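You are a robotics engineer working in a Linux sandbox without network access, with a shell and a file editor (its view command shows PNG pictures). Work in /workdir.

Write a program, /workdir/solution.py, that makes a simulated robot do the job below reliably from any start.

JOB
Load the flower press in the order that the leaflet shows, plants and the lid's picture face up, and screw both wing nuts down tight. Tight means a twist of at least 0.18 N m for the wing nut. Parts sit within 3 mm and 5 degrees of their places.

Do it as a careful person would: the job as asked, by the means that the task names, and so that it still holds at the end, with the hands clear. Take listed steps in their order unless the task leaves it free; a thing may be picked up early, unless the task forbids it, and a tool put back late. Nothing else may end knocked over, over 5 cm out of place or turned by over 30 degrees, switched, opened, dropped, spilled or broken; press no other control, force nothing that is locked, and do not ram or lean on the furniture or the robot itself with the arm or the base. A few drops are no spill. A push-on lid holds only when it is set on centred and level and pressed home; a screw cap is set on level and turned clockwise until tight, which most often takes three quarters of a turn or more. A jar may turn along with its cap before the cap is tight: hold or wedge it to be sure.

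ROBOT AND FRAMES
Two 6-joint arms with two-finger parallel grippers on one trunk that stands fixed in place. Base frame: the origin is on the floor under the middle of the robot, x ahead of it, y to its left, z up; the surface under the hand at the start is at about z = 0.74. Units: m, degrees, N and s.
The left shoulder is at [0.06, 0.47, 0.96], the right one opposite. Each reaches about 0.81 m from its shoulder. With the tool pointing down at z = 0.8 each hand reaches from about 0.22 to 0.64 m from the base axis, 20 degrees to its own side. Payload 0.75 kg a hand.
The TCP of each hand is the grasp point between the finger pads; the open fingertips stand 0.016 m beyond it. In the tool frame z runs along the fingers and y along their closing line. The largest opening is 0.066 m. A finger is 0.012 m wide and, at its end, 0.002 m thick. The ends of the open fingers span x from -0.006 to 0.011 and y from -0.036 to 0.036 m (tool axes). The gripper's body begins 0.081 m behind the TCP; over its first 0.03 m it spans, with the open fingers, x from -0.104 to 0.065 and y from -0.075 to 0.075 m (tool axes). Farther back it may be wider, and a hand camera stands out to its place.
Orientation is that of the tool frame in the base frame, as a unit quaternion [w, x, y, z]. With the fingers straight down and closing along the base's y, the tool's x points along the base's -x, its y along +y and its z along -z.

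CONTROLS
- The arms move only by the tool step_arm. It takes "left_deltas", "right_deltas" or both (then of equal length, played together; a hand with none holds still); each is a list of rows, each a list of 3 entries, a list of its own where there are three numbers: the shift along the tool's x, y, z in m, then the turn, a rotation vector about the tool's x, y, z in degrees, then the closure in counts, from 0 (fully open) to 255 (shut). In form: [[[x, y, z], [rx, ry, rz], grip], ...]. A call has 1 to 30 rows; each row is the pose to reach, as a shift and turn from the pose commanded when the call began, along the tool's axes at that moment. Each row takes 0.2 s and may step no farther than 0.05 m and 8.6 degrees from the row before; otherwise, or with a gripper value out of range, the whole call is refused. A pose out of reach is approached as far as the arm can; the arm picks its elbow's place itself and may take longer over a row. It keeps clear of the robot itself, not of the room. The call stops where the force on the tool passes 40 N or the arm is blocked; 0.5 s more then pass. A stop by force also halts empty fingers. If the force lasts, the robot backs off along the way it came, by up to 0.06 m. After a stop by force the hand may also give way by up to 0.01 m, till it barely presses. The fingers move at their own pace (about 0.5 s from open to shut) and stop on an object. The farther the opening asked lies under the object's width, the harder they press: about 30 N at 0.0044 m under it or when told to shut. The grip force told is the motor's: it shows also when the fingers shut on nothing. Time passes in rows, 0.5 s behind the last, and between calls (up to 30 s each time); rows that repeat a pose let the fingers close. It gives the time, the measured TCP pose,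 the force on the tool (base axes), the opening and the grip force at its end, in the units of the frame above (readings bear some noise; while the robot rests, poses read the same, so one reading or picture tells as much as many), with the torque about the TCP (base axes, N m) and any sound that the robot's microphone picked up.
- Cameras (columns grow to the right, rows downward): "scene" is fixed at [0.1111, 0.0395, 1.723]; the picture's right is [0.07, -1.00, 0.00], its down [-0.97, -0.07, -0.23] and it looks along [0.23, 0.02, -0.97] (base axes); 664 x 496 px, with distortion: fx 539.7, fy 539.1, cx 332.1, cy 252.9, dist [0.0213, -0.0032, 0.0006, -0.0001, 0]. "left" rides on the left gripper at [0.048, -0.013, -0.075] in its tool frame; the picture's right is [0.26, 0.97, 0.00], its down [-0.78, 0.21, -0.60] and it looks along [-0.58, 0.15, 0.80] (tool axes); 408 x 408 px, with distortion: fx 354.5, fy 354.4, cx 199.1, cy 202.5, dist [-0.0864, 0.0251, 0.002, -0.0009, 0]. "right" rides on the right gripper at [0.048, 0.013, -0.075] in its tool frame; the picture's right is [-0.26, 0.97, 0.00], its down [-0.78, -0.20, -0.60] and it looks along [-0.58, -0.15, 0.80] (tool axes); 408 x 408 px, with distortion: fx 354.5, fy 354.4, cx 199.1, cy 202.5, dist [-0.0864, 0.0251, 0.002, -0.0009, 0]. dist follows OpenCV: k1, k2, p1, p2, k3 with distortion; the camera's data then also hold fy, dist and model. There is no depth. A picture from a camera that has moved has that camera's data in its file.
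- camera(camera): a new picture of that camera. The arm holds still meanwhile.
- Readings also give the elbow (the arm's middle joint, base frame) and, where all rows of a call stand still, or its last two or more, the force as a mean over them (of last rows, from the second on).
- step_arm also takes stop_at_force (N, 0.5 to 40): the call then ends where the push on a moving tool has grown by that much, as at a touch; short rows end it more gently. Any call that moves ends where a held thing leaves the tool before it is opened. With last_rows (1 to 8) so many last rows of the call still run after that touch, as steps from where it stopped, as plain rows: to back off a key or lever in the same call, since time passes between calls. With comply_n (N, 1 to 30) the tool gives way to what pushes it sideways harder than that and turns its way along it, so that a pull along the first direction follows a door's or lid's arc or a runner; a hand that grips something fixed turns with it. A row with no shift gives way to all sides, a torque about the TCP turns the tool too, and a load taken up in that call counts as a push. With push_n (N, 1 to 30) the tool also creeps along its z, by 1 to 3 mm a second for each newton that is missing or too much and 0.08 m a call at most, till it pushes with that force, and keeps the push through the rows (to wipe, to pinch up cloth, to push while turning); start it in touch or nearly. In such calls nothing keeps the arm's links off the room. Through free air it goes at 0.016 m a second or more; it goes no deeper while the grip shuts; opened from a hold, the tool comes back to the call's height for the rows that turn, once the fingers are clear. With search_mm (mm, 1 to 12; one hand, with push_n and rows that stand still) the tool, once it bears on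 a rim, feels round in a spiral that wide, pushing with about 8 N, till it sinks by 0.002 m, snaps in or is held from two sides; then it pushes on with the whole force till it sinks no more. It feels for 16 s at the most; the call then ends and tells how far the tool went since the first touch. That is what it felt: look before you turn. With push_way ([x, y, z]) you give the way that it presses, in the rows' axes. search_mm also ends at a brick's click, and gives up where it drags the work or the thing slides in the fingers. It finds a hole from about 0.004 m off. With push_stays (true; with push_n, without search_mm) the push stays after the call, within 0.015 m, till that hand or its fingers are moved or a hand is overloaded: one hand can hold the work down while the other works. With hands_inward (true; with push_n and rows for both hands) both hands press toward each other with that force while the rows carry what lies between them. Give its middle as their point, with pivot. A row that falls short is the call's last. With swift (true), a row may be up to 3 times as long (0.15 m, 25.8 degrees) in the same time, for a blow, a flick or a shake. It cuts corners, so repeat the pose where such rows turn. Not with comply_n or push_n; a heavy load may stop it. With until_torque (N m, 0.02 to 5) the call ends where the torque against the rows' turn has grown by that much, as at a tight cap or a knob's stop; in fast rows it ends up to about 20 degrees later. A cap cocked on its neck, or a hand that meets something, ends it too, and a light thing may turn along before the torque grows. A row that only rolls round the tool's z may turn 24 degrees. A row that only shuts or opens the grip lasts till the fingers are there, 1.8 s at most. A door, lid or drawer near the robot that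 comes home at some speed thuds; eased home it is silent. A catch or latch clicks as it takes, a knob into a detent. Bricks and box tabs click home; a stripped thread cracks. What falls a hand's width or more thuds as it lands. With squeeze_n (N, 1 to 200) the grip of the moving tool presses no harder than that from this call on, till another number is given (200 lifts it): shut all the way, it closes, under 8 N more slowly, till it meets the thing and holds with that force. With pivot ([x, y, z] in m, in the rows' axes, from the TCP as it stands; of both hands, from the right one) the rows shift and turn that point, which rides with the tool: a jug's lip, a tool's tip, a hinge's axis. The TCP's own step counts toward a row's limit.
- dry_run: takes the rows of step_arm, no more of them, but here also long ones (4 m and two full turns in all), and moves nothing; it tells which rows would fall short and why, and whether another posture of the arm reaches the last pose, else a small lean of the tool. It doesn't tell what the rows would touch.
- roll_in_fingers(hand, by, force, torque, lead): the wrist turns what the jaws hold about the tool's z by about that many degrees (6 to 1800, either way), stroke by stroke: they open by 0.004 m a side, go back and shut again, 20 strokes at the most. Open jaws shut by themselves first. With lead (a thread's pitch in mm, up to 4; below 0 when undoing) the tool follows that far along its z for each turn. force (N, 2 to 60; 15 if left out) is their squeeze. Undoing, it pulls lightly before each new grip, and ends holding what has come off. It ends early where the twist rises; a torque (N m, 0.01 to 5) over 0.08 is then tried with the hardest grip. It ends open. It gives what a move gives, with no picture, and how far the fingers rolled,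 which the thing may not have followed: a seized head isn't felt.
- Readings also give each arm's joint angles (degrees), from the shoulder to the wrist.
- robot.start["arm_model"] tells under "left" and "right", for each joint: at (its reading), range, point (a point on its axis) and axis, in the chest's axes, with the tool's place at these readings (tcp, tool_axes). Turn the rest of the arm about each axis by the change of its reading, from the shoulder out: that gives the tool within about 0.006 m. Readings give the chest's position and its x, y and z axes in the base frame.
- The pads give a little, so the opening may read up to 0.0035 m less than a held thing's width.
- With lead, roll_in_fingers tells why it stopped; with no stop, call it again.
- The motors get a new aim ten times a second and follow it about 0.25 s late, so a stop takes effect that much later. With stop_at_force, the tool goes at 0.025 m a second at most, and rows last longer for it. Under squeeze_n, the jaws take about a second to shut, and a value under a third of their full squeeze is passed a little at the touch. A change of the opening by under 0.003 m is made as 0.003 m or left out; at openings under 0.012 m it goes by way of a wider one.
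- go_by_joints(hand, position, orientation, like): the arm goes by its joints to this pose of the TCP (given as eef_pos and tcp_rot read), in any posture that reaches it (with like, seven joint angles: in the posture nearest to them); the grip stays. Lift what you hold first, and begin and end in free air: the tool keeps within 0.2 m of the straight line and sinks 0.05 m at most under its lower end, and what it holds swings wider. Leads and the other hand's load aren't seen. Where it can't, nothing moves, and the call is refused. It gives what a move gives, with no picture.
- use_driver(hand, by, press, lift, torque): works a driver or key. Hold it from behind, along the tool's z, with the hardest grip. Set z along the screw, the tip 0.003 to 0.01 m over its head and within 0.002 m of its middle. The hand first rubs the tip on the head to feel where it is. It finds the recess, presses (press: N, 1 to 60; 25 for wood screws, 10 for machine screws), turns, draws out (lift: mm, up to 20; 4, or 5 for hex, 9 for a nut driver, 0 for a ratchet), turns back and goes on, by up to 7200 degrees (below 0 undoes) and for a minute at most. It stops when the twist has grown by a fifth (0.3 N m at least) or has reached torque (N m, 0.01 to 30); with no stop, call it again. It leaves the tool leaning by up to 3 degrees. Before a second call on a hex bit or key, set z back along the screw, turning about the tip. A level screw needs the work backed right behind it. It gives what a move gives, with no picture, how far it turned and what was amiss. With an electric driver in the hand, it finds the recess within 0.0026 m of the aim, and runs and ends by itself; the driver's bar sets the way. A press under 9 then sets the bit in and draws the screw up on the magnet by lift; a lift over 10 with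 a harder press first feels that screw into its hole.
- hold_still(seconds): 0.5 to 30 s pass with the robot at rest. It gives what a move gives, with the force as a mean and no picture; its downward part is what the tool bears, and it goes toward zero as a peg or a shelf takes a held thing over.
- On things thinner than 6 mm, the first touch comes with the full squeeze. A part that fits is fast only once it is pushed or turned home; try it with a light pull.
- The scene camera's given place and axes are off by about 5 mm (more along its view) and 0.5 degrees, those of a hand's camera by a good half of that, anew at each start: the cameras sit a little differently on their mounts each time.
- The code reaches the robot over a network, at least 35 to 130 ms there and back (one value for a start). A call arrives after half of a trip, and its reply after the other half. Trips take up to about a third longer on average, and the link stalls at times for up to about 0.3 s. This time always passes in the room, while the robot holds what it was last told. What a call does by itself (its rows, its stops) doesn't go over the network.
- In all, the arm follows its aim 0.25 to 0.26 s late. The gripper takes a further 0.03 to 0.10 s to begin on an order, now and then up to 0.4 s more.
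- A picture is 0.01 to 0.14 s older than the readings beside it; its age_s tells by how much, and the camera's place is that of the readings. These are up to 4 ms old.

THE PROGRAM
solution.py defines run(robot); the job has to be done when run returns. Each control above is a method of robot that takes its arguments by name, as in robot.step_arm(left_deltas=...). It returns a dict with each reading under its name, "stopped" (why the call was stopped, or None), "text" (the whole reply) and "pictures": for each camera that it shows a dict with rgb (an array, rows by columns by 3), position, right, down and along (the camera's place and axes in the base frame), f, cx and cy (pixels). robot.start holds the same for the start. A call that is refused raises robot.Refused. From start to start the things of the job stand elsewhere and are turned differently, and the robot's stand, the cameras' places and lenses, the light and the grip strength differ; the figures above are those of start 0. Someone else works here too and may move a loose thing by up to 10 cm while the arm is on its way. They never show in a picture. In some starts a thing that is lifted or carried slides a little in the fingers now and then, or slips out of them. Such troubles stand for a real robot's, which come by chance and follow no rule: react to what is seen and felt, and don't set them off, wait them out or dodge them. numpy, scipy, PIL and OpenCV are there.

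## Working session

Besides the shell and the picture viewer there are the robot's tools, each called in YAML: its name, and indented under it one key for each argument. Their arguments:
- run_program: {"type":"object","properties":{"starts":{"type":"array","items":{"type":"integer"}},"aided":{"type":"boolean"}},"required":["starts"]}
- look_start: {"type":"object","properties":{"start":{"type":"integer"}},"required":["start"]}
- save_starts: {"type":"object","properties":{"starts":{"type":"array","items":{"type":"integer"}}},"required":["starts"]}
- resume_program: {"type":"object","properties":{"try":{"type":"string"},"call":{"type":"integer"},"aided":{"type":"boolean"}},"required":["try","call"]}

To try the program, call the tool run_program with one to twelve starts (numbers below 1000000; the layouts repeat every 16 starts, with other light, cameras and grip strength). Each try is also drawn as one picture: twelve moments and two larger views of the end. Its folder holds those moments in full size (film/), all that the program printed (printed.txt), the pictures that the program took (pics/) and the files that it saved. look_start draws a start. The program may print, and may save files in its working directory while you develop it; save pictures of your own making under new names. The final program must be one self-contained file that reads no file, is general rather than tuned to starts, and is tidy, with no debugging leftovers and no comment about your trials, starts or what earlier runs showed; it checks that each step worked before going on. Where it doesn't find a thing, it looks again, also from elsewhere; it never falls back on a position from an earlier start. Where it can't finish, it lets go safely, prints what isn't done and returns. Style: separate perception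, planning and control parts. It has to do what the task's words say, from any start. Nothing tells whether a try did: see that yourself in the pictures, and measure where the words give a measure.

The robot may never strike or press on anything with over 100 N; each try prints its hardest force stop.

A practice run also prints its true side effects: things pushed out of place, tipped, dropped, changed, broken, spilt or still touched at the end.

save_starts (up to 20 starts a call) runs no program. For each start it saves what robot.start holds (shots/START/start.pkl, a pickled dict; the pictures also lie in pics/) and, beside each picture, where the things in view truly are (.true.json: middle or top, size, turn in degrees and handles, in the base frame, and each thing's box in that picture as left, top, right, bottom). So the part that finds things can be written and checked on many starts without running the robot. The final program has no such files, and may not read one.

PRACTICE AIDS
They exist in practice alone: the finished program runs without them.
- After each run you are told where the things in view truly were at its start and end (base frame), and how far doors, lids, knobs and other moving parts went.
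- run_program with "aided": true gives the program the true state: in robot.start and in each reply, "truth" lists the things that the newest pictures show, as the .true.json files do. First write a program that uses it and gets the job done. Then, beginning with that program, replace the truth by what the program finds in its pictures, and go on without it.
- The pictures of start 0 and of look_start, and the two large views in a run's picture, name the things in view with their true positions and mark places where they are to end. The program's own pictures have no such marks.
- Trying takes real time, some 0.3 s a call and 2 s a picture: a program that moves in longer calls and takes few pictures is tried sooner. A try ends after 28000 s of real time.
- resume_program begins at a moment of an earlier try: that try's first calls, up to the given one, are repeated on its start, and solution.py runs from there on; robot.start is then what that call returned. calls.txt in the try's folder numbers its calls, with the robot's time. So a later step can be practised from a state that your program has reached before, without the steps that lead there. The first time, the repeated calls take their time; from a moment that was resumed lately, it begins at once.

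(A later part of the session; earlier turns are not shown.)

```bash
cd /workdir; ls; ls src dev; wc -l src/*; cat dev/build.sh; cat src/00_head.py
```

```text
dev
pics
runs
shots
solution.py
src
start0
view
dev:
build.sh
collect.py
ctl0.py
ctl1.py
dbg.py
e1.py
e2.py
e3.py
env.py
kin0.py
lib0.py
mont.py
n1.py
nutposes.pkl
p1.py
p2.py
p3.py
p4.py
p5.py
p6.py
p7.py
t1.py
t2.py
t3.py
t4.py
t5.py
t5b.py
t6.py
tab.py
tab2.py
vis0.py
x1.py
x2.py
x3.py
x4.py
x5.py

src:
00_head.py
10_shapes.py
20_belief.py
30_find.py
40_scene.py
50_plan.py
55_plan_plates.py
57_plan_nuts.py
70_control.py
  199 src/00_head.py
  249 src/10_shapes.py
  346 src/20_belief.py
   57 src/30_find.py
   61 src/40_scene.py
  107 src/50_plan.py
   51 src/55_plan_plates.py
  130 src/57_plan_nuts.py
  151 src/70_control.py
 1351 total
#!/bin/bash
# usage: build.sh [extra dev files...]
cd /workdir; cat src/*.py "$@" > solution.py; python3 -c "import ast;ast.parse(open('/workdir/solution.py').read())" && wc -l solution.py
"""Load the flower press as its leaflet shows and screw both wing nuts tight.

Parts of this file: geometry, the known shapes, perception, planning, control, and the job itself.
Lengths are in metres and angles in radians, unless a name or a comment says otherwise.
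"""
import itertools

import cv2
import numpy as np
from scipy.spatial import ConvexHull
from scipy.spatial.transform import Rotation

MM = 0.001
DEG = np.pi / 180
SIDES = ("left", "right")
OTHER = {"left": "right", "right": "left"}
UP = np.array([0.0, 0.0, 1.0])


class Trouble(Exception):
    """A step did not work out."""


# ======================================================================================================
# Geometry: a pose is a 4 x 4 matrix; a twist is a shift and a turn about the pose's own origin
# ======================================================================================================

def unit(v):
    return v / (np.linalg.norm(v, axis=-1, keepdims=True) + 1e-12)


def rotation(v):
    """Rotation matrix of a rotation vector."""
    x, y, z = v
    angle = (x * x + y * y + z * z) ** 0.5 + 1e-12
    k = np.array([[0, -z, y], [z, 0, -x], [-y, x, 0]]) / angle
    return np.eye(3) + np.sin(angle) * k + (1 - np.cos(angle)) * k @ k


def rotation_vector(matrix):
    return Rotation.from_matrix(matrix).as_rotvec()


def frame(axes=None, origin=(0, 0, 0)):
    pose = np.eye(4)
    if axes is not None:
        pose[:3, :3] = axes
    pose[:3, 3] = origin
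    return pose


def shift(x=0.0, y=0.0, z=0.0):
    return frame(origin=(x, y, z))


def turn(x=0.0, y=0.0, z=0.0):
    return frame(rotation((x, y, z)))


def inverse(pose):
    return frame(pose[:3, :3].T, -pose[:3, :3].T @ pose[:3, 3])


def apply(pose, points):
    return np.asarray(points) @ pose[:3, :3].T + pose[:3, 3]


def nudged(pose, twist):
    return frame(rotation(twist[3:]) @ pose[:3, :3], pose[:3, 3] + twist[:3])


def twist_to(goal, pose):
    return np.r_[goal[:3, 3] - pose[:3, 3], rotation_vector(goal[:3, :3] @ pose[:3, :3].T)]


def raised(pose, height):
    return shift(z=height) @ pose


def heading(pose):
    return np.arctan2(pose[1, 0], pose[0, 0])


def slant(pose):
    return np.arccos(np.clip(pose[2, 2], -1, 1))


def wrapped(angle, period=2 * np.pi):
    return (angle + period / 2) % period - period / 2


def angle_about(axis, start, end):
    """The turn about a unit axis that brings one direction nearest to another."""
    return np.arctan2(axis @ np.cross(start, end), start @ end - (axis @ start) * (axis @ end))


def squared_up(matrix):
    u, _, vt = np.linalg.svd(matrix)
    return u @ vt


def spread(lengths, angles):
    """Standard deviations of a twist, from millimetres and degrees."""
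    return np.r_[np.broadcast_to(lengths, 3) * MM, np.broadcast_to(angles, 3) * DEG]


DOWN = turn(y=np.pi)


class Kinematics:
    """One arm as its motors read it: waist, shoulder, elbow, forearm roll, wrist pitch, wrist roll."""

    JOINTS = [0, 1, 3, 4, 5, 6]

    def __init__(self, model, chest):
        self.zero = np.radians(model["at"])[self.JOINTS]
        self.limits = np.radians(model["range"])[self.JOINTS].T + [[3 * DEG], [-3 * DEG]]
        self.axes = unit(np.array(model["axis"])[self.JOINTS])
        self.points = np.array(model["point"])[self.JOINTS] + chest
        self.tool = frame(squared_up(np.transpose(model["tool_axes"])), np.add(model["tcp"], chest))
        self.shoulder, elbow, wrist = self.points[[1, 2, 4]]
        self.upper, self.fore = np.linalg.norm(elbow - self.shoulder), np.linalg.norm(wrist - elbow)
        self.wrist_in_tool = apply(inverse(self.tool), wrist)
        self.big_zero = self.zero[:3] - self._big_joints(wrist)

    def chain(self, q):
        """The tool's pose, and a point on each joint's axis with that axis."""
        axes, origin = np.eye(3), np.zeros(3)
        points, directions = [], []
        for axis, point, angle in zip(self.axes, self.points, q - self.zero):
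            points.append(axes @ point + origin)
            directions.append(axes @ axis)
            axes = axes @ rotation(axis * angle)
            origin = points[-1] - axes @ point
        return frame(axes, origin) @ self.tool, np.array(points), np.array(directions)

    def forward(self, q):
        return self.chain(q)[0]

    def jacobian(self, q):
        tool, points, axes = self.chain(q)
        return np.c_[np.cross(axes, tool[:3, 3] - points), axes].T

    def refined(self, q, tool):
        """Joint angles that agree both with rounded angles and with a rounded tool pose."""
        weight = 1 / spread(0.05, 0.05)
        jacobian = self.jacobian(q) * weight[:, None]
        miss = twist_to(tool, self.forward(q)) * weight
        return q + np.linalg.solve(jacobian.T @ jacobian + np.eye(6) / (0.05 * DEG) ** 2, jacobian.T @ miss)

    def read(self, reply, side):
        w, x, y, z = reply[side + "_tcp_rot"]
        tool = frame(Rotation.from_quat([x, y, z, w]).as_matrix(), reply[side + "_eef_pos"])
        return self.refined(np.radians(reply[side + "_joint angles"])[self.JOINTS], tool)

    def load(self, q):
        """Rough torque of the arm's own weight on each joint, in N m."""
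        tool, points, axes = self.chain(q)
        centres = np.array([(points[1] + points[2]) / 2, points[3], apply(tool, (-0.01, 0, -0.11))])
        weights = np.array([[0, 0, 0], [8, 7, 8], [0, 7, 8], [0, 0, 8], [0, 0, 8], [0, 0, 8]])
        levers = weights @ centres - weights.sum(1)[:, None] * points
        return axes[:, 1] * levers[:, 0] - axes[:, 0] * levers[:, 1]

    def stretch(self, tool):
        return np.linalg.norm(apply(tool, self.wrist_in_tool) - self.shoulder) / (self.upper + self.fore)

    def _big_joints(self, wrist):
        x, y, z = wrist - self.shoulder
        cosine = (x * x + y * y + z * z - self.upper ** 2 - self.fore ** 2) / (2 * self.upper * self.fore)
        bend = np.arccos(np.clip(cosine, -1, 1))
        lean = np.arctan2(np.hypot(x, y), z) - np.arctan2(self.fore * np.sin(bend),
                                                          self.upper + self.fore * np.cos(bend))
        return np.array([self.axes[0, 2] * np.arctan2(y, x), lean, bend])

    def posture(self, tool):
        """Joint angles for a tool pose, elbow up and wrist bent down; limits are not looked at."""
        q = self.zero.copy()
        q[:3] = self.big_zero + self._big_joints(apply(tool, self.wrist_in_tool))
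        rest = tool[:3, :3] @ self.tool[:3, :3].T
        for axis, angle in zip(self.axes[:3], q - self.zero):
            rest = rotation(-axis * angle) @ rest
        roll, pitch, spin = self.axes[3:]
        bend = angle_about(pitch, roll, spin)
        by_pitch = np.sign(bend) * np.arccos(np.clip(roll @ rest @ spin, -1, 1)) - bend
        by_roll = angle_about(roll, rotation(pitch * by_pitch) @ spin, rest @ spin)
        rest = rotation(-pitch * by_pitch) @ rotation(-roll * by_roll) @ rest
        q[3:] = wrapped(q[3:] + [by_roll, by_pitch, angle_about(spin, pitch, rest @ pitch)])
        return q

    def strain(self, q):
        """How awkward a posture is: a nearly straight arm is unsteady, and a wrist near its limits is short of room."""
        return (35 * DEG / (q[2] - self.big_zero[2])) ** 2 + (20 * DEG / q[4]) ** 2 + (q[5] / (150 * DEG)) ** 4

    def comfortable(self, q, margin=0.0):
        """Whether a posture keeps clear of the joints' limits, of full stretch and of a straight wrist."""
        room = margin * DEG * np.array([2, 2, 5, 5, 5, 8])
        inside = np.all(q > self.limits[0] + room) and np.all(q < self.limits[1] - room)
        bent = q[2] - self.big_zero[2] > 16 * DEG + room[2] and q[4] > 12 * DEG + room[4]
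        return bool(inside and bent and abs(q[3]) < 125 * DEG - room[3])
```

```bash
cd /workdir; cat src/10_shapes.py
```

```text
# ======================================================================================================
# Shapes of the things and of the robot
# ======================================================================================================

TABLE_Z = 0.740
BOARD_Z = 0.746
REST_Z = 0.755
BASE_Z = 0.758
BOLT_Z = 0.792
HOLES = np.array([[-0.076, 0, 0], [0.076, 0, 0]])
HOLE_RADIUS = 0.0035
PLATE_LENGTH, PLATE_WIDTH = 0.180, 0.056
OPEN_GAP = 0.0661
FINGERTIP = np.array([0.0038, 0, 0.016])


class Solid:
    """A convex body, given by its corners."""

    def __init__(self, corners):
        self.corners = np.array(corners, float)
        faces = np.unique(ConvexHull(self.corners).equations.round(5), axis=0)
        self.normals, self.offsets = faces[:, :3], faces[:, 3]
        start, end = np.transpose(list(itertools.combinations(self.corners, 2)), (1, 0, 2))
        long = np.linalg.norm(end - start, axis=1) > 0.04
        self.skin = np.vstack([self.corners] + [(start + share * (end - start))[long] for share in (0.25, 0.5, 0.75)])

    def distance(self, points):
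        return (points @ self.normals.T + self.offsets).max(-1)

    def hides(self, eye, points, margin):
        rate = (points - eye) @ self.normals.T
        meets = (margin - self.normals @ eye - self.offsets) / np.where(rate == 0, 1e-12, rate)
        enters, leaves = np.where(rate < 0, meets, 0).max(1), np.where(rate >= 0, meets, 1).min(1)
        return (enters > 0) & (enters < leaves)


def box(x, y, z):
    return Solid(list(itertools.product(x, y, z)))


def ring(radius, count, z=0.0):
    angles = np.arange(count) * 2 * np.pi / count
    return np.c_[radius * np.cos(angles), radius * np.sin(angles), np.full(count, z)]


def between(start, end, fractions):
    return np.asarray(start) + np.outer(fractions, np.subtract(end, start))


class Slab:
    """A flat oblong. Its origin is the middle of its top face, with x along its length."""

    def __init__(self, length, width, thickness, holes=False, corner=0.003, side_share=0.0):
        self.length, self.width, self.thickness, self.side_share = length, width, thickness, side_share
        self.solids = [box((-length / 2, length / 2), (-width / 2, width / 2), (-thickness, 0))]
        points, normals = [], []
        for normal, out, run in zip(ring(1, 4), [length / 2, width / 2] * 2, [width / 2, length / 2] * 2):
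            steps = np.linspace(corner - run, run - corner, int(2 * run / max(0.004, corner / 2)))
            points.append(out * normal + np.outer(steps, np.cross(UP, normal)))
            normals.append(np.tile(normal, (len(steps), 1)))
        for hole in HOLES if holes else ():
            points.append(hole + ring(HOLE_RADIUS, 12))
            normals.append(-ring(1, 12))
        self.edge = np.concatenate([np.full(len(p), i) for i, p in enumerate(points)])
        self.points, self.normals = np.vstack(points), np.vstack(normals)
        self.border = (self.points - min(0.004, width / 8) * self.normals)[self.edge < 4]
        self.rim = np.vstack([self.points[self.edge < 4][::2], self.solids[0].corners])

    def outline(self, eye, reach):
        """Points, tangents and edge numbers of the top face, with the face on the tangents' left.

        A thin side face moves the edge that is seen down by side_share of it; with None, such edges are left
        out. So are holes, while the search for edges reaches farther (reach, as an angle) than their radius.
        """
        points = self.points.copy()
        facing = ((eye - points) * self.normals).sum(1) > 0
        keep = (self.edge < 4) | (reach * np.linalg.norm(eye - points, axis=1) < 0.8 * HOLE_RADIUS)
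        if self.side_share is None:
            keep &= ~facing
        else:
            points[facing, 2] -= self.side_share * self.thickness
        return points[keep], np.cross(UP, self.normals[keep]), self.edge[keep]

    @staticmethod
    def contrast(profiles, inside):
        """Edge strength: how fast the colour leaves that of the face, the first departure counting most."""
        away = np.linalg.norm(profiles - inside, axis=2)
        change = np.linalg.norm(profiles[:, 2:] - profiles[:, :-2], axis=2)
        before = np.pad(away, ((0, 0), (3, 0)), "edge")[:, :change.shape[1]]
        return change, (away[:, 2:] > away[:, :-2]) / (1 + (before / (20 + 0.2 * np.linalg.norm(inside))) ** 2)


class Block(Slab):
    """A wooden slab that is told from the dark board by its whole silhouette, whatever lies on it."""

    def __init__(self, length, width, thickness):
        super().__init__(length, width, thickness, side_share=1.0)

    @staticmethod
    def contrast(profiles, inside):
        """Edge strength: the last fall of the colour's warmth."""
        level = profiles[..., 0] - profiles[..., 2]
        beyond = np.pad(level, ((0, 0), (0, 4)), "edge")[:, 6:] - level.min(1, keepdims=True)
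        return level[:, :-2] - level[:, 2:], 1 / (1 + (beyond / 12) ** 2)


class Fingers:
    """The edges of the open fingers that a hand's own camera sees, in the tool frame."""

    # x, distance outside the pad and z of: the tip's two ends, the far edge's end, the outer edge's ends (mm)
    NEARER = [(9.5, 0, 19.0), (-3.6, 0, 19.7), (-7.2, 0, -25), (15.7, 10.8, -15), (7.86, 2, 16)]
    FARTHER = [(9.5, 0, 15.4), (-1.39, 0, 15.42), (-9.8, 0, -25), (15.7, 10.14, -15), (8.11, 2, 16)]

    def __init__(self, side, gap):
        points, tangents = [], []
        for sign in (-1, 1):
            corners = np.array(self.NEARER if (sign < 0) == (side == "left") else self.FARTHER) * MM
            a, b, c, d, e = (corners + [0, gap / 2, 0]) * [1, sign, 1]
            for start, end, fractions in ((a, b, np.linspace(0.25, 0.75, 8)), (b, c, np.linspace(0.06, 0.9, 16)),
                                          (d, e, np.linspace(0.2, 0.85, 14))):
                points.append(between(start, end, fractions))
                tangents.append(np.tile(sign * unit(end - start), (len(fractions), 1)))
        self.edge = np.concatenate([np.full(len(p), i) for i, p in enumerate(points)])
        self.points, self.tangents = np.vstack(points), np.vstack(tangents)
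        self.border, self.solids = self.points, []

    def outline(self, eye, reach):
        return self.points, self.tangents, self.edge

    @staticmethod
    def contrast(profiles, inside):
        """Edge strength: the first rise from black."""
        level = profiles.max(2)
        return level[:, 2:] - level[:, :-2], 15 / (15 + np.maximum.accumulate(level, 1)[:, :-2])


def redness(colours):
    """From 0 to 1: how surely colours belong to a wing nut."""
    red, green, blue = np.moveaxis(colours, -1, 0)
    return np.clip(((red - np.maximum(green, blue) - 0.6 * np.abs(green - blue)) / (red + green + 25) - 0.1) / 0.3, 0, 1)


class WingNut:
    """A wing nut. Its origin is the middle of its underside, with z along the bore and x along the wings."""

    HUB = (8.0, 7.2, 12.1)  # radius at the foot and at the top, and height (mm)
    WING = [(6.5, 2), (12.8, 2.8), (18.9, 10.3), (20, 14), (18.8, 19.2), (15.5, 21), (10.8, 20.3), (5.9, 12)]
    WING_THICKNESS = 3.5
    TIPS = np.array([[-0.020, 0, 0.014], [0.020, 0, 0.014]])

    def __init__(self):
        foot, top, height = np.array(self.HUB) * MM
        wing = np.array([(x, y * self.WING_THICKNESS / 2, z) for x, z in self.WING for y in (-1, 1)]) * MM
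        self.solids = [Solid(np.r_[ring(foot, 20), ring(top, 20, height)]), Solid(wing), Solid(wing * [-1, 1, 1])]
        self.corners = np.vstack([solid.corners for solid in self.solids])
        self.border = np.array([solid.corners.mean(0) for solid in self.solids])
        self.rim, self.middle = self.corners, np.array([0, 0, 0.010])

    def outline(self, eye, reach):
        """Points, tangents and part numbers of the silhouette."""
        sight = unit(self.middle - eye)
        across = unit(np.cross(sight, np.eye(3)[np.abs(sight).argmin()]))
        points, tangents, edge = [], [], []
        for number, solid in enumerate(self.solids):
            rays = solid.corners - eye
            flat = rays @ np.c_[across, np.cross(across, sight)] / (rays @ sight)[:, None]
            loop = solid.corners[ConvexHull(flat).vertices]
            runs = np.roll(loop, -1, 0) - loop
            ends = np.cumsum(np.linalg.norm(runs, axis=1))
            marks = np.arange(0.5 * MM, ends[-1], 1.2 * MM)
            run = np.searchsorted(ends, marks)
            rim = loop[run] + runs[run] + unit(runs[run]) * (marks - ends[run])[:, None]
            free = ~hidden([(other, np.eye(4)) for other in self.solids if other is not solid], eye,
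                           2 * rim - eye, 0.6 * MM)
            points.append(rim[free])
            tangents.append(unit(runs[run])[free])
            edge.append(np.full(free.sum(), number))
        return np.vstack(points), np.vstack(tangents), np.concatenate(edge)

    @staticmethod
    def contrast(profiles, inside):
        """Edge strength: the fall of redness."""
        level = redness(profiles)
        return 60 * (level[:, :-2] - level[:, 2:]), 1.0


NUT = WingNut()
BOARD = Slab(0.4692, 0.3594, BOARD_Z - TABLE_Z, corner=0.02, side_share=None)
BASE = Block(0.200, 0.064, BASE_Z - BOARD_Z)
REST = Slab(0.120, 0.028, REST_Z - BOARD_Z)
PLATES = {"card": Slab(PLATE_LENGTH, PLATE_WIDTH, 0.004, holes=True),
          "pansy": Slab(PLATE_LENGTH, PLATE_WIDTH, 0.002, holes=True, side_share=0.35),
          "fern": Slab(PLATE_LENGTH, PLATE_WIDTH, 0.002, holes=True, side_share=0.35),
          "lid": Slab(PLATE_LENGTH, PLATE_WIDTH, 0.012, holes=True)}
LEAFLET_ORDER = ("card", "pansy", "card", "fern", "card", "lid")

# The kit, in the frame of the base's top face: x along the base, y toward the leaflet
BOARD_PLACE = shift(0, -0.050, BOARD_Z - BASE_Z)
REST_PLACES = [shift(x, y, REST_Z - BASE_Z) for x in (-0.115, 0.115) for y in (-0.175, -0.087, 0.085)]
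BOLTS = [Solid(hole + np.r_[ring(0.0025, 6), ring(0.0025, 6, BOLT_Z - BASE_Z)]) for hole in HOLES]
LEAFLET = Solid([(x, y, z + TABLE_Z - BASE_Z) for x in (-0.21, 0.21)
                 for y, z in ((0.1385, 0), (0.332, 0.265), (0.40, 0))])

# The gripper, in the tool frame; the y of a finger counts from its pad
FINGER = Solid([(x, y, z) for xs, back, z in (((-0.002, 0.0095), 0.002, 0.016), ((-0.019, 0.027), 0.027, -0.081))
                for x in xs for y in (0, back)])
PALM = [box((-0.030, 0.030), (-0.075, 0.075), (-0.111, -0.081)), box((-0.104, 0), (-0.025, 0.025), (-0.13, -0.081)),
        box((0.03, 0.07), (-0.035, 0.035), (-0.115, -0.068)), box((-0.05, 0.05), (-0.04, 0.04), (-0.23, -0.11))]
LINK = box((-0.055, 0.055), (-0.05, 0.05), (-0.03, 0.33))
CAMERA_MOUNTS = {"left": frame(rotation((-0.54367, -0.4187, 1.26389)), (0.0483, -0.0126, -0.0748)),
                 "right": frame(rotation((-0.44817, -0.58213, 1.75979)), (0.0481, 0.0127, -0.0749))}


def gripper_parts(tool, gap):
    """The solids of a gripper, each with its pose."""
    finger = shift(y=gap / 2)
    return [(FINGER, tool @ finger), (FINGER, tool @ np.diag([1, -1, 1, 1]) @ finger)] + [(s, tool) for s in PALM]


def link_parts(kinematics, q):
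    """The solids of the upper arm and the forearm, each with its pose."""
    _, points, axes = kinematics.chain(q)
    parts = []
    for start, end in (points[[1, 2]], points[[2, 4]]):
        along = unit(end - start)
        parts.append((LINK, frame(np.c_[np.cross(axes[1], along), axes[1], along], start)))
    return parts


def hidden(parts, eye, points, margin=MM):
    """Which points the parts hide from an eye."""
    behind = np.zeros(len(points), bool)
    for solid, pose in parts:
        back = inverse(pose)
        behind |= solid.hides(apply(back, eye), apply(back, points), margin)
    return behind


def skin(parts):
    """Points spread over the parts."""
    return np.vstack([apply(pose, solid.skin) for solid, pose in parts])


def clearance(parts, points):
    """How near the points come to the parts; less than zero inside them."""
    return min((solid.distance(apply(inverse(pose), points)).min() for solid, pose in parts), default=1.0)
```

```bash
cd /workdir; cat src/20_belief.py
```

```text
# ======================================================================================================
# Perception I: what is believed about cameras, hands and things, and how pictures correct it
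# ======================================================================================================

class Belief:
    """Everything that is uncertain, as one Gaussian. Its owners keep the index of their own part."""

    def __init__(self):
        self.mean, self.covariance = np.zeros(0), np.zeros((0, 0))

    def add(self, deviations):
        count = len(deviations)
        self.mean = np.pad(self.mean, (0, count))
        self.covariance = np.pad(self.covariance, (0, count))
        index = np.arange(len(self.mean) - count, len(self.mean))
        self.loosen(index, deviations)
        return index

    def loosen(self, index, deviations, keep=1.0):
        """Keep a share of what is known of a part, and add new doubt."""
        self.mean[index] *= keep
        self.covariance[index] *= keep
        self.covariance[:, index] *= keep
        self.covariance[index, index] += np.square(deviations)

    def sensitivity(self, items):
        """How the poses of the items move with the state: six rows for each."""
        matrix = np.zeros((6 * len(items), len(self.mean)))
        for row, item in enumerate(items):
            pose = item.pose()
            for i in item.index():
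                self.mean[i] += 1e-6
                moved = item.pose()
                self.mean[i] -= 1e-6
                spin = moved[:3, :3] @ pose[:3, :3].T
                matrix[6 * row:6 * row + 6, i] = np.r_[moved[:3, 3] - pose[:3, 3], spin[[2, 0, 1], [1, 2, 0]]] / 1e-6
        return matrix

    def doubt(self, item):
        """Covariance of an item's pose."""
        matrix = self.sensitivity([item])
        return matrix @ self.covariance @ matrix.T


class Hand:
    """Where a tool truly is for what the motors read: offsets of joints and stand, and give under load."""

    STRAY = spread(0.5, 0.12)

    def __init__(self, belief, kinematics, q):
        self.belief, self.kinematics, self.q, self.gap = belief, kinematics, q, OPEN_GAP
        self.offsets = belief.add(np.array([0.9, 0.9, 0.9, 2.8, 2.8, 2.8]) * DEG)
        self.give = belief.add(np.array([0, 0.15, 0.2, 0.6, 0.6, 0]) * DEG)
        self.stand = belief.add(spread(12, (0.3, 0.3, 0.05)))
        self.stray = belief.add(self.STRAY)

    def index(self):
        return np.r_[self.offsets, self.give, self.stand, self.stray]

    def moved_to(self, q, gap):
        """Take new readings. What the model cannot explain is forgotten as the posture changes."""
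        keep = np.exp(-np.linalg.norm(q - self.q) / (40 * DEG) - 0.02)
        self.belief.loosen(self.stray, self.STRAY * np.sqrt(1 - keep ** 2), keep)
        self.q, self.gap = q, gap

    def true_joints(self, q):
        state = self.belief.mean
        return q + state[self.offsets] + state[self.give] * self.kinematics.load(q)

    def true_stand(self):
        shoulder = frame(origin=self.kinematics.shoulder)
        return nudged(shoulder, self.belief.mean[self.stand]) @ inverse(shoulder)

    def pose(self, q=None):
        tool = self.kinematics.forward(self.true_joints(self.q if q is None else q))
        return nudged(self.true_stand() @ tool, self.belief.mean[self.stray])

    def posture(self, tool, margin=0.0):
        """The readings at which the tool truly has this pose, or None where the arm cannot work."""
        state = self.belief.mean
        goal = inverse(self.true_stand()) @ nudged(tool, -state[self.stray])
        if self.kinematics.stretch(goal) > 0.998:
            return None
        true = self.kinematics.posture(goal)
        q = true - state[self.offsets] - state[self.give] * self.kinematics.load(true)
        return q if self.kinematics.comfortable(q, margin) else None

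    def parts(self, q=None, gap=None):
        q = self.q if q is None else q
        links = [(solid, self.true_stand() @ pose) for solid, pose in link_parts(self.kinematics, self.true_joints(q))]
        return gripper_parts(self.pose(q), self.gap if gap is None else gap) + links


class Thing:
    """A camera or a body. Its pose is an uncertain twist of an anchor, in the room or in a hand."""

    def __init__(self, belief, anchor, deviations=None, holder=None, shape=None, kind=None):
        self.belief, self.anchor, self.holder, self.shape, self.kind = belief, anchor, holder, shape, kind
        self.own = belief.add([] if deviations is None else deviations)

    def index(self):
        return np.r_[self.own, self.holder.index()] if self.holder else self.own

    def local(self):
        return nudged(self.anchor, self.belief.mean[self.own]) if len(self.own) else self.anchor

    def pose(self):
        return self.holder.pose() @ self.local() if self.holder else self.local()

    def put(self, pose, deviations, holder=None):
        """Start afresh from a pose in the room; the deviations are along the holder's axes."""
        self.holder, self.anchor = holder, inverse(holder.pose()) @ pose if holder else pose
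        self.belief.loosen(self.own, deviations, keep=0.0)

    def loosen(self, deviations):
        self.belief.loosen(self.own, deviations)

    def parts(self):
        pose = self.pose()
        return [(solid, pose) for solid in self.shape.solids]


class View:
    """A picture, with the lens model and the camera that took it."""

    def __init__(self, picture, camera):
        self.camera = camera
        self.image = np.asarray(picture["rgb"], np.float32)
        self.focal = np.array([picture["f"], picture.get("fy", picture["f"])])
        self.centre = np.array([picture["cx"], picture["cy"]])
        self.distortion = np.array(picture.get("dist", np.zeros(5)), float)
        self.size = np.array(self.image.shape[1::-1])

    def pixels(self, points):
        """Where points in the camera's own frame are seen."""
        depth = np.maximum(points[..., 2], 1e-3)
        x, y = np.clip(points[..., 0] / depth, -1.2, 1.2), np.clip(points[..., 1] / depth, -1.2, 1.2)
        k1, k2, p1, p2, k3 = self.distortion.tolist()
        r2 = x * x + y * y
        gain = 1 + r2 * (k1 + r2 * (k2 + r2 * k3))
        return np.stack([x * gain + 2 * p1 * x * y + p2 * (r2 + 2 * x * x),
                         y * gain + 2 * p2 * x * y + p1 * (r2 + 2 * y * y)], -1) * self.focal + self.centre

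    def project(self, points):
        return self.pixels(apply(inverse(self.camera.pose()), points))

    def on_level(self, pixels, z):
        """The points at height z that these pixels show."""
        lens = np.array([[self.focal[0], 0, self.centre[0]], [0, self.focal[1], self.centre[1]], [0, 0, 1]])
        flat = cv2.undistortPoints(np.reshape(pixels, (-1, 1, 2)).astype(float), lens, self.distortion)[:, 0]
        pose = self.camera.pose()
        rays = np.c_[flat, np.ones(len(flat))] @ pose[:3, :3].T
        return pose[:3, 3] + rays * ((z - pose[2, 3]) / np.minimum(rays[:, 2], -1e-3))[:, None]

    def shows(self, pixels, border=2):
        return np.all((pixels > border) & (pixels < self.size - 1 - border), -1)

    def sample(self, pixels, image=None):
        grid = pixels.astype(np.float32).reshape(len(pixels), -1, 2)
        image = self.image if image is None else image
        values = cv2.remap(image, grid, None, cv2.INTER_LINEAR, borderMode=cv2.BORDER_REPLICATE)
        return values.reshape(pixels.shape[:-1] + image.shape[2:])


def picture_pose(picture):
    axes = np.column_stack([picture["right"], picture["down"], picture["along"]])
    return frame(squared_up(axes), picture["position"])


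class Edges:
    """The outline of one thing in one view: where it is expected, and where it is found within reach (pixels)."""

    def __init__(self, view, thing, screens, reach):
        self.view, self.thing, self.reach = view, thing, reach
        camera, pose = view.camera.pose(), thing.pose()
        to_camera = inverse(camera) @ pose
        points, tangents, edge = thing.shape.outline(inverse(to_camera)[:3, 3], reach / view.focal[0])
        pixels = view.pixels(apply(to_camera, points))
        seen = view.shows(pixels, 4) & (apply(to_camera, points)[:, 2] > 0.02)
        if seen.any():
            seen[seen] = ~hidden(screens, camera[:3, 3], apply(pose, points[seen]))
        along = unit(view.pixels(apply(to_camera, points + 1e-4 * tangents)) - pixels)[seen]
        self.points, self.edge, self.pixels = points[seen], edge[seen], pixels[seen]
        self.normals = np.c_[-along[:, 1], along[:, 0]]
        self.found = np.zeros(len(self.points), bool)
        if seen.any() and reach > 0:
            border = thing.shape.border[np.linalg.norm(thing.shape.border - self.points[:, None], axis=2).argmin(1)]
            self._search(along, np.median(view.sample(view.pixels(apply(to_camera, border))), 0))

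    def _search(self, along, inside):
        steps = np.arange(-self.reach - 2, self.reach + 2.01, 0.5)
        lines = self.pixels[:, None] + steps[:, None] * self.normals[:, None]
        profiles = sum(self.view.sample(lines + side * along[:, None]) for side in (-0.8, 0, 0.8)) / 3
        strength, liking = self.thing.shape.contrast(profiles, inside)
        steps = steps[1:-1]
        peaks = (strength > np.roll(strength, 1, 1)) & (strength >= np.roll(strength, -1, 1)) & (strength > 5)
        score = strength * liking * peaks * (np.abs(steps) <= self.reach) * np.exp(-0.7 * (steps / self.reach) ** 2)
        rows, best = np.arange(len(score)), np.clip(score.argmax(1), 1, len(steps) - 2)
        before, top, after = (strength[rows, best + i] for i in (-1, 0, 1))
        offset = steps[best] + np.clip(0.25 * (before - after) / np.minimum(before - 2 * top + after, -1e-6), -.5, .5)
        self.found = score[rows, best] > 1
        self.pixels = self.pixels + offset[:, None] * self.normals

    def misses(self, camera, pose):
        expected = self.view.pixels(apply(inverse(camera) @ pose, self.points))
        return ((self.pixels - expected) * self.normals).sum(1)

    def support(self, within=1.0):
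        """How many points of the outline lie on an edge of the picture, and how many should."""
        close = np.abs(self.misses(self.view.camera.pose(), self.thing.pose())) < within
        return int((close & self.found).sum()), len(self.points)

    def equations(self, camera, pose):
        """Normal equations for the twists of the camera and the thing.

        Blur may move a whole edge or swell a whole outline, so many points of it do not count as independent.
        """
        points = apply(pose, self.points)
        local = apply(inverse(camera), points)
        slope = self.normals * self.view.focal / local[:, 2:]
        slope = np.c_[slope, -(slope * local[:, :2]).sum(1) / local[:, 2]] @ camera[:3, :3].T
        miss = self.misses(camera, pose)
        weight = self.found / (1 + (miss / max(0.5, self.reach / 3)) ** 2) ** 2 / max(0.4, self.reach / 3) ** 2
        shared = np.c_[0.15 * (self.edge[:, None] == np.unique(self.edge)), np.full(len(miss), 0.3)]
        rows = np.c_[-slope, -np.cross(points - camera[:3, 3], slope), slope, np.cross(points - pose[:3, 3], slope), miss]
        weighted = shared * weight[:, None]
        coupling = weighted.T @ rows
        normal = rows.T @ (rows * weight[:, None])
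        normal -= coupling.T @ np.linalg.solve(np.eye(shared.shape[1]) + shared.T @ weighted, coupling)
        return normal[:12, :12], normal[:12, 12]


class Fit:
    """Moves the belief until the outlines of some things lie on a picture's edges. To be kept or undone."""

    def __init__(self, view, things, screens, reaches=(8, 5, 3, 2, 1.5), guess=None):
        self.belief = belief = view.camera.belief
        self.items, self.start = [view.camera] + things, belief.mean.copy()
        sensitivity = belief.sensitivity(self.items)
        self.gain = belief.covariance @ sensitivity.T
        self.doubt = sensitivity @ self.gain
        self.pull = np.zeros(len(self.doubt))
        if guess is not None:
            self.pull[:6] = np.linalg.solve(self.doubt[:6, :6], twist_to(guess, view.camera.pose()))
            belief.mean = self.start + self.gain @ self.pull
        for reach in reaches:
            parts = screens()
            self.edges = [Edges(view, thing, [part for owner, part in parts if owner is not thing], reach)
                          for thing in things]
            for _ in range(3):
                self._improve()
        self.support = {edges.thing: edges.support() for edges in self.edges}

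    def _improve(self):
        size = len(self.pull)
        self.information, gradient = np.zeros((size, size)), np.zeros(size)
        camera = self.items[0].pose()
        for i, edges in enumerate(self.edges, 1):
            if edges.found.any():
                index = np.r_[0:6, 6 * i:6 * i + 6]
                normal, slope = edges.equations(camera, edges.thing.pose())
                self.information[np.ix_(index, index)] += normal
                gradient[index] += slope
        self.system = np.eye(size) + self.information @ self.doubt
        self.pull = np.linalg.solve(self.system, gradient + self.information @ self.doubt @ self.pull)
        self.belief.mean = self.start + self.gain @ self.pull

    def share(self, things=None):
        """The share of the visible outlines that was found, and the number of points found."""
        counts = [self.support[thing] for thing in (self.support if things is None else things)]
        found, expected = np.sum(counts, 0) if counts else (0, 0)
        return found / max(expected, 1), found

    def keep(self):
        change = self.gain @ np.linalg.solve(self.system, self.information) @ self.gain.T
        self.belief.covariance -= (change + change.T) / 2

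    def undo(self):
        self.belief.mean = self.start


def anneal(score, poses, factor, stages, rng, population=1500):
    """Random search for the best of some poses, ever finer.

    score(poses, blur) rates a stack of poses; factor turns unit noise into twists; each stage gives the blur,
    how many poses survive it, and how widely their offspring scatter.
    """
    for blur, survivors, scatter in stages:
        rating = score(poses, blur)
        order = np.argsort(-rating)[:survivors]
        best, best_rating = poses[order[0]], rating[order[0]]
        poses = scattered(np.repeat(poses[order], population // survivors, 0), factor * scatter, rng)
        poses[0] = best
    return best, best_rating


def scattered(poses, factor, rng):
    twists = rng.normal(size=(len(poses), 6)) @ factor.T
    poses = poses.copy()
    poses[:, :3, :3] = Rotation.from_rotvec(twists[:, 3:]).as_matrix() @ poses[:, :3, :3]
    poses[:, :3, 3] += twists[:, :3]
    return poses


def edge_field(view, blur):
    """For each pixel the direction of its colour edge, as a double-angle vector of at most unit length."""
    smooth = cv2.GaussianBlur(np.sqrt(view.image), (0, 0), 0.8)
    dx, dy = (cv2.Sobel(smooth, cv2.CV_32F, *order) / 8 for order in ((1, 0), (0, 1)))
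    xx, yy, xy = (dx * dx).sum(2), (dy * dy).sum(2), (dx * dy).sum(2)
    field = np.dstack([xx - yy, 2 * xy]) / (xx + yy + 0.15)[..., None]
    return cv2.GaussianBlur(field, (0, 0), blur) * np.float32(np.hypot(1, blur / 1.5))


def edge_agreement(view, field, pixels, along):
    """How well outline points with these directions agree with an edge field, from 0 to 1 each."""
    x, y = np.moveaxis(unit(along), -1, 0)
    values = view.sample(pixels, field)
    return np.clip(values[..., 0] * (y * y - x * x) - values[..., 1] * 2 * x * y, 0, 1) * view.shows(pixels)


def search_camera(view, things, rng):
    """The camera pose, within what is believed of it, at which the things' outlines best fit the picture."""
    camera, doubt = view.camera.pose(), view.camera.belief.doubt(view.camera)
    factor = np.linalg.cholesky(doubt + np.diag(spread(0.3, 0.1) ** 2))
    points, tangents = [], []
    for thing in things:
        pose, rim = thing.pose(), np.flatnonzero(thing.shape.edge < 4)[::3]
        points.append(apply(pose, thing.shape.points[rim]))
        tangents.append(np.cross(UP, thing.shape.normals[rim]) @ pose[:3, :3].T)
    points, tangents = np.vstack(points), np.vstack(tangents)
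    near = view.shows(view.project(points), -40)
    if near.sum() < 10:
        return camera
    points, along = points[near], (view.project(points + 1e-4 * tangents) - view.project(points))[near]

    def score(poses, blur):
        pixels = view.pixels((points - poses[:, None, :3, 3]) @ poses[:, :3, :3])
        twists = np.c_[poses[:, :3, 3] - camera[:3, 3],
                       Rotation.from_matrix(poses[:, :3, :3] @ camera[:3, :3].T).as_rotvec()]
        surprise = np.square(np.linalg.solve(factor, twists.T)).sum(0)
        return edge_agreement(view, edge_field(view, blur), pixels, along).sum(1) - 0.15 * surprise

    stages = ((8, 60, 0.3), (5, 30, 0.12), (3, 15, 0.05), (1.5, 5, 0.025), (1.5, 1, 0))
    return anneal(score, scattered(np.tile(camera, (4000, 1, 1)), 1.2 * factor, rng), factor, stages, rng)[0]
```

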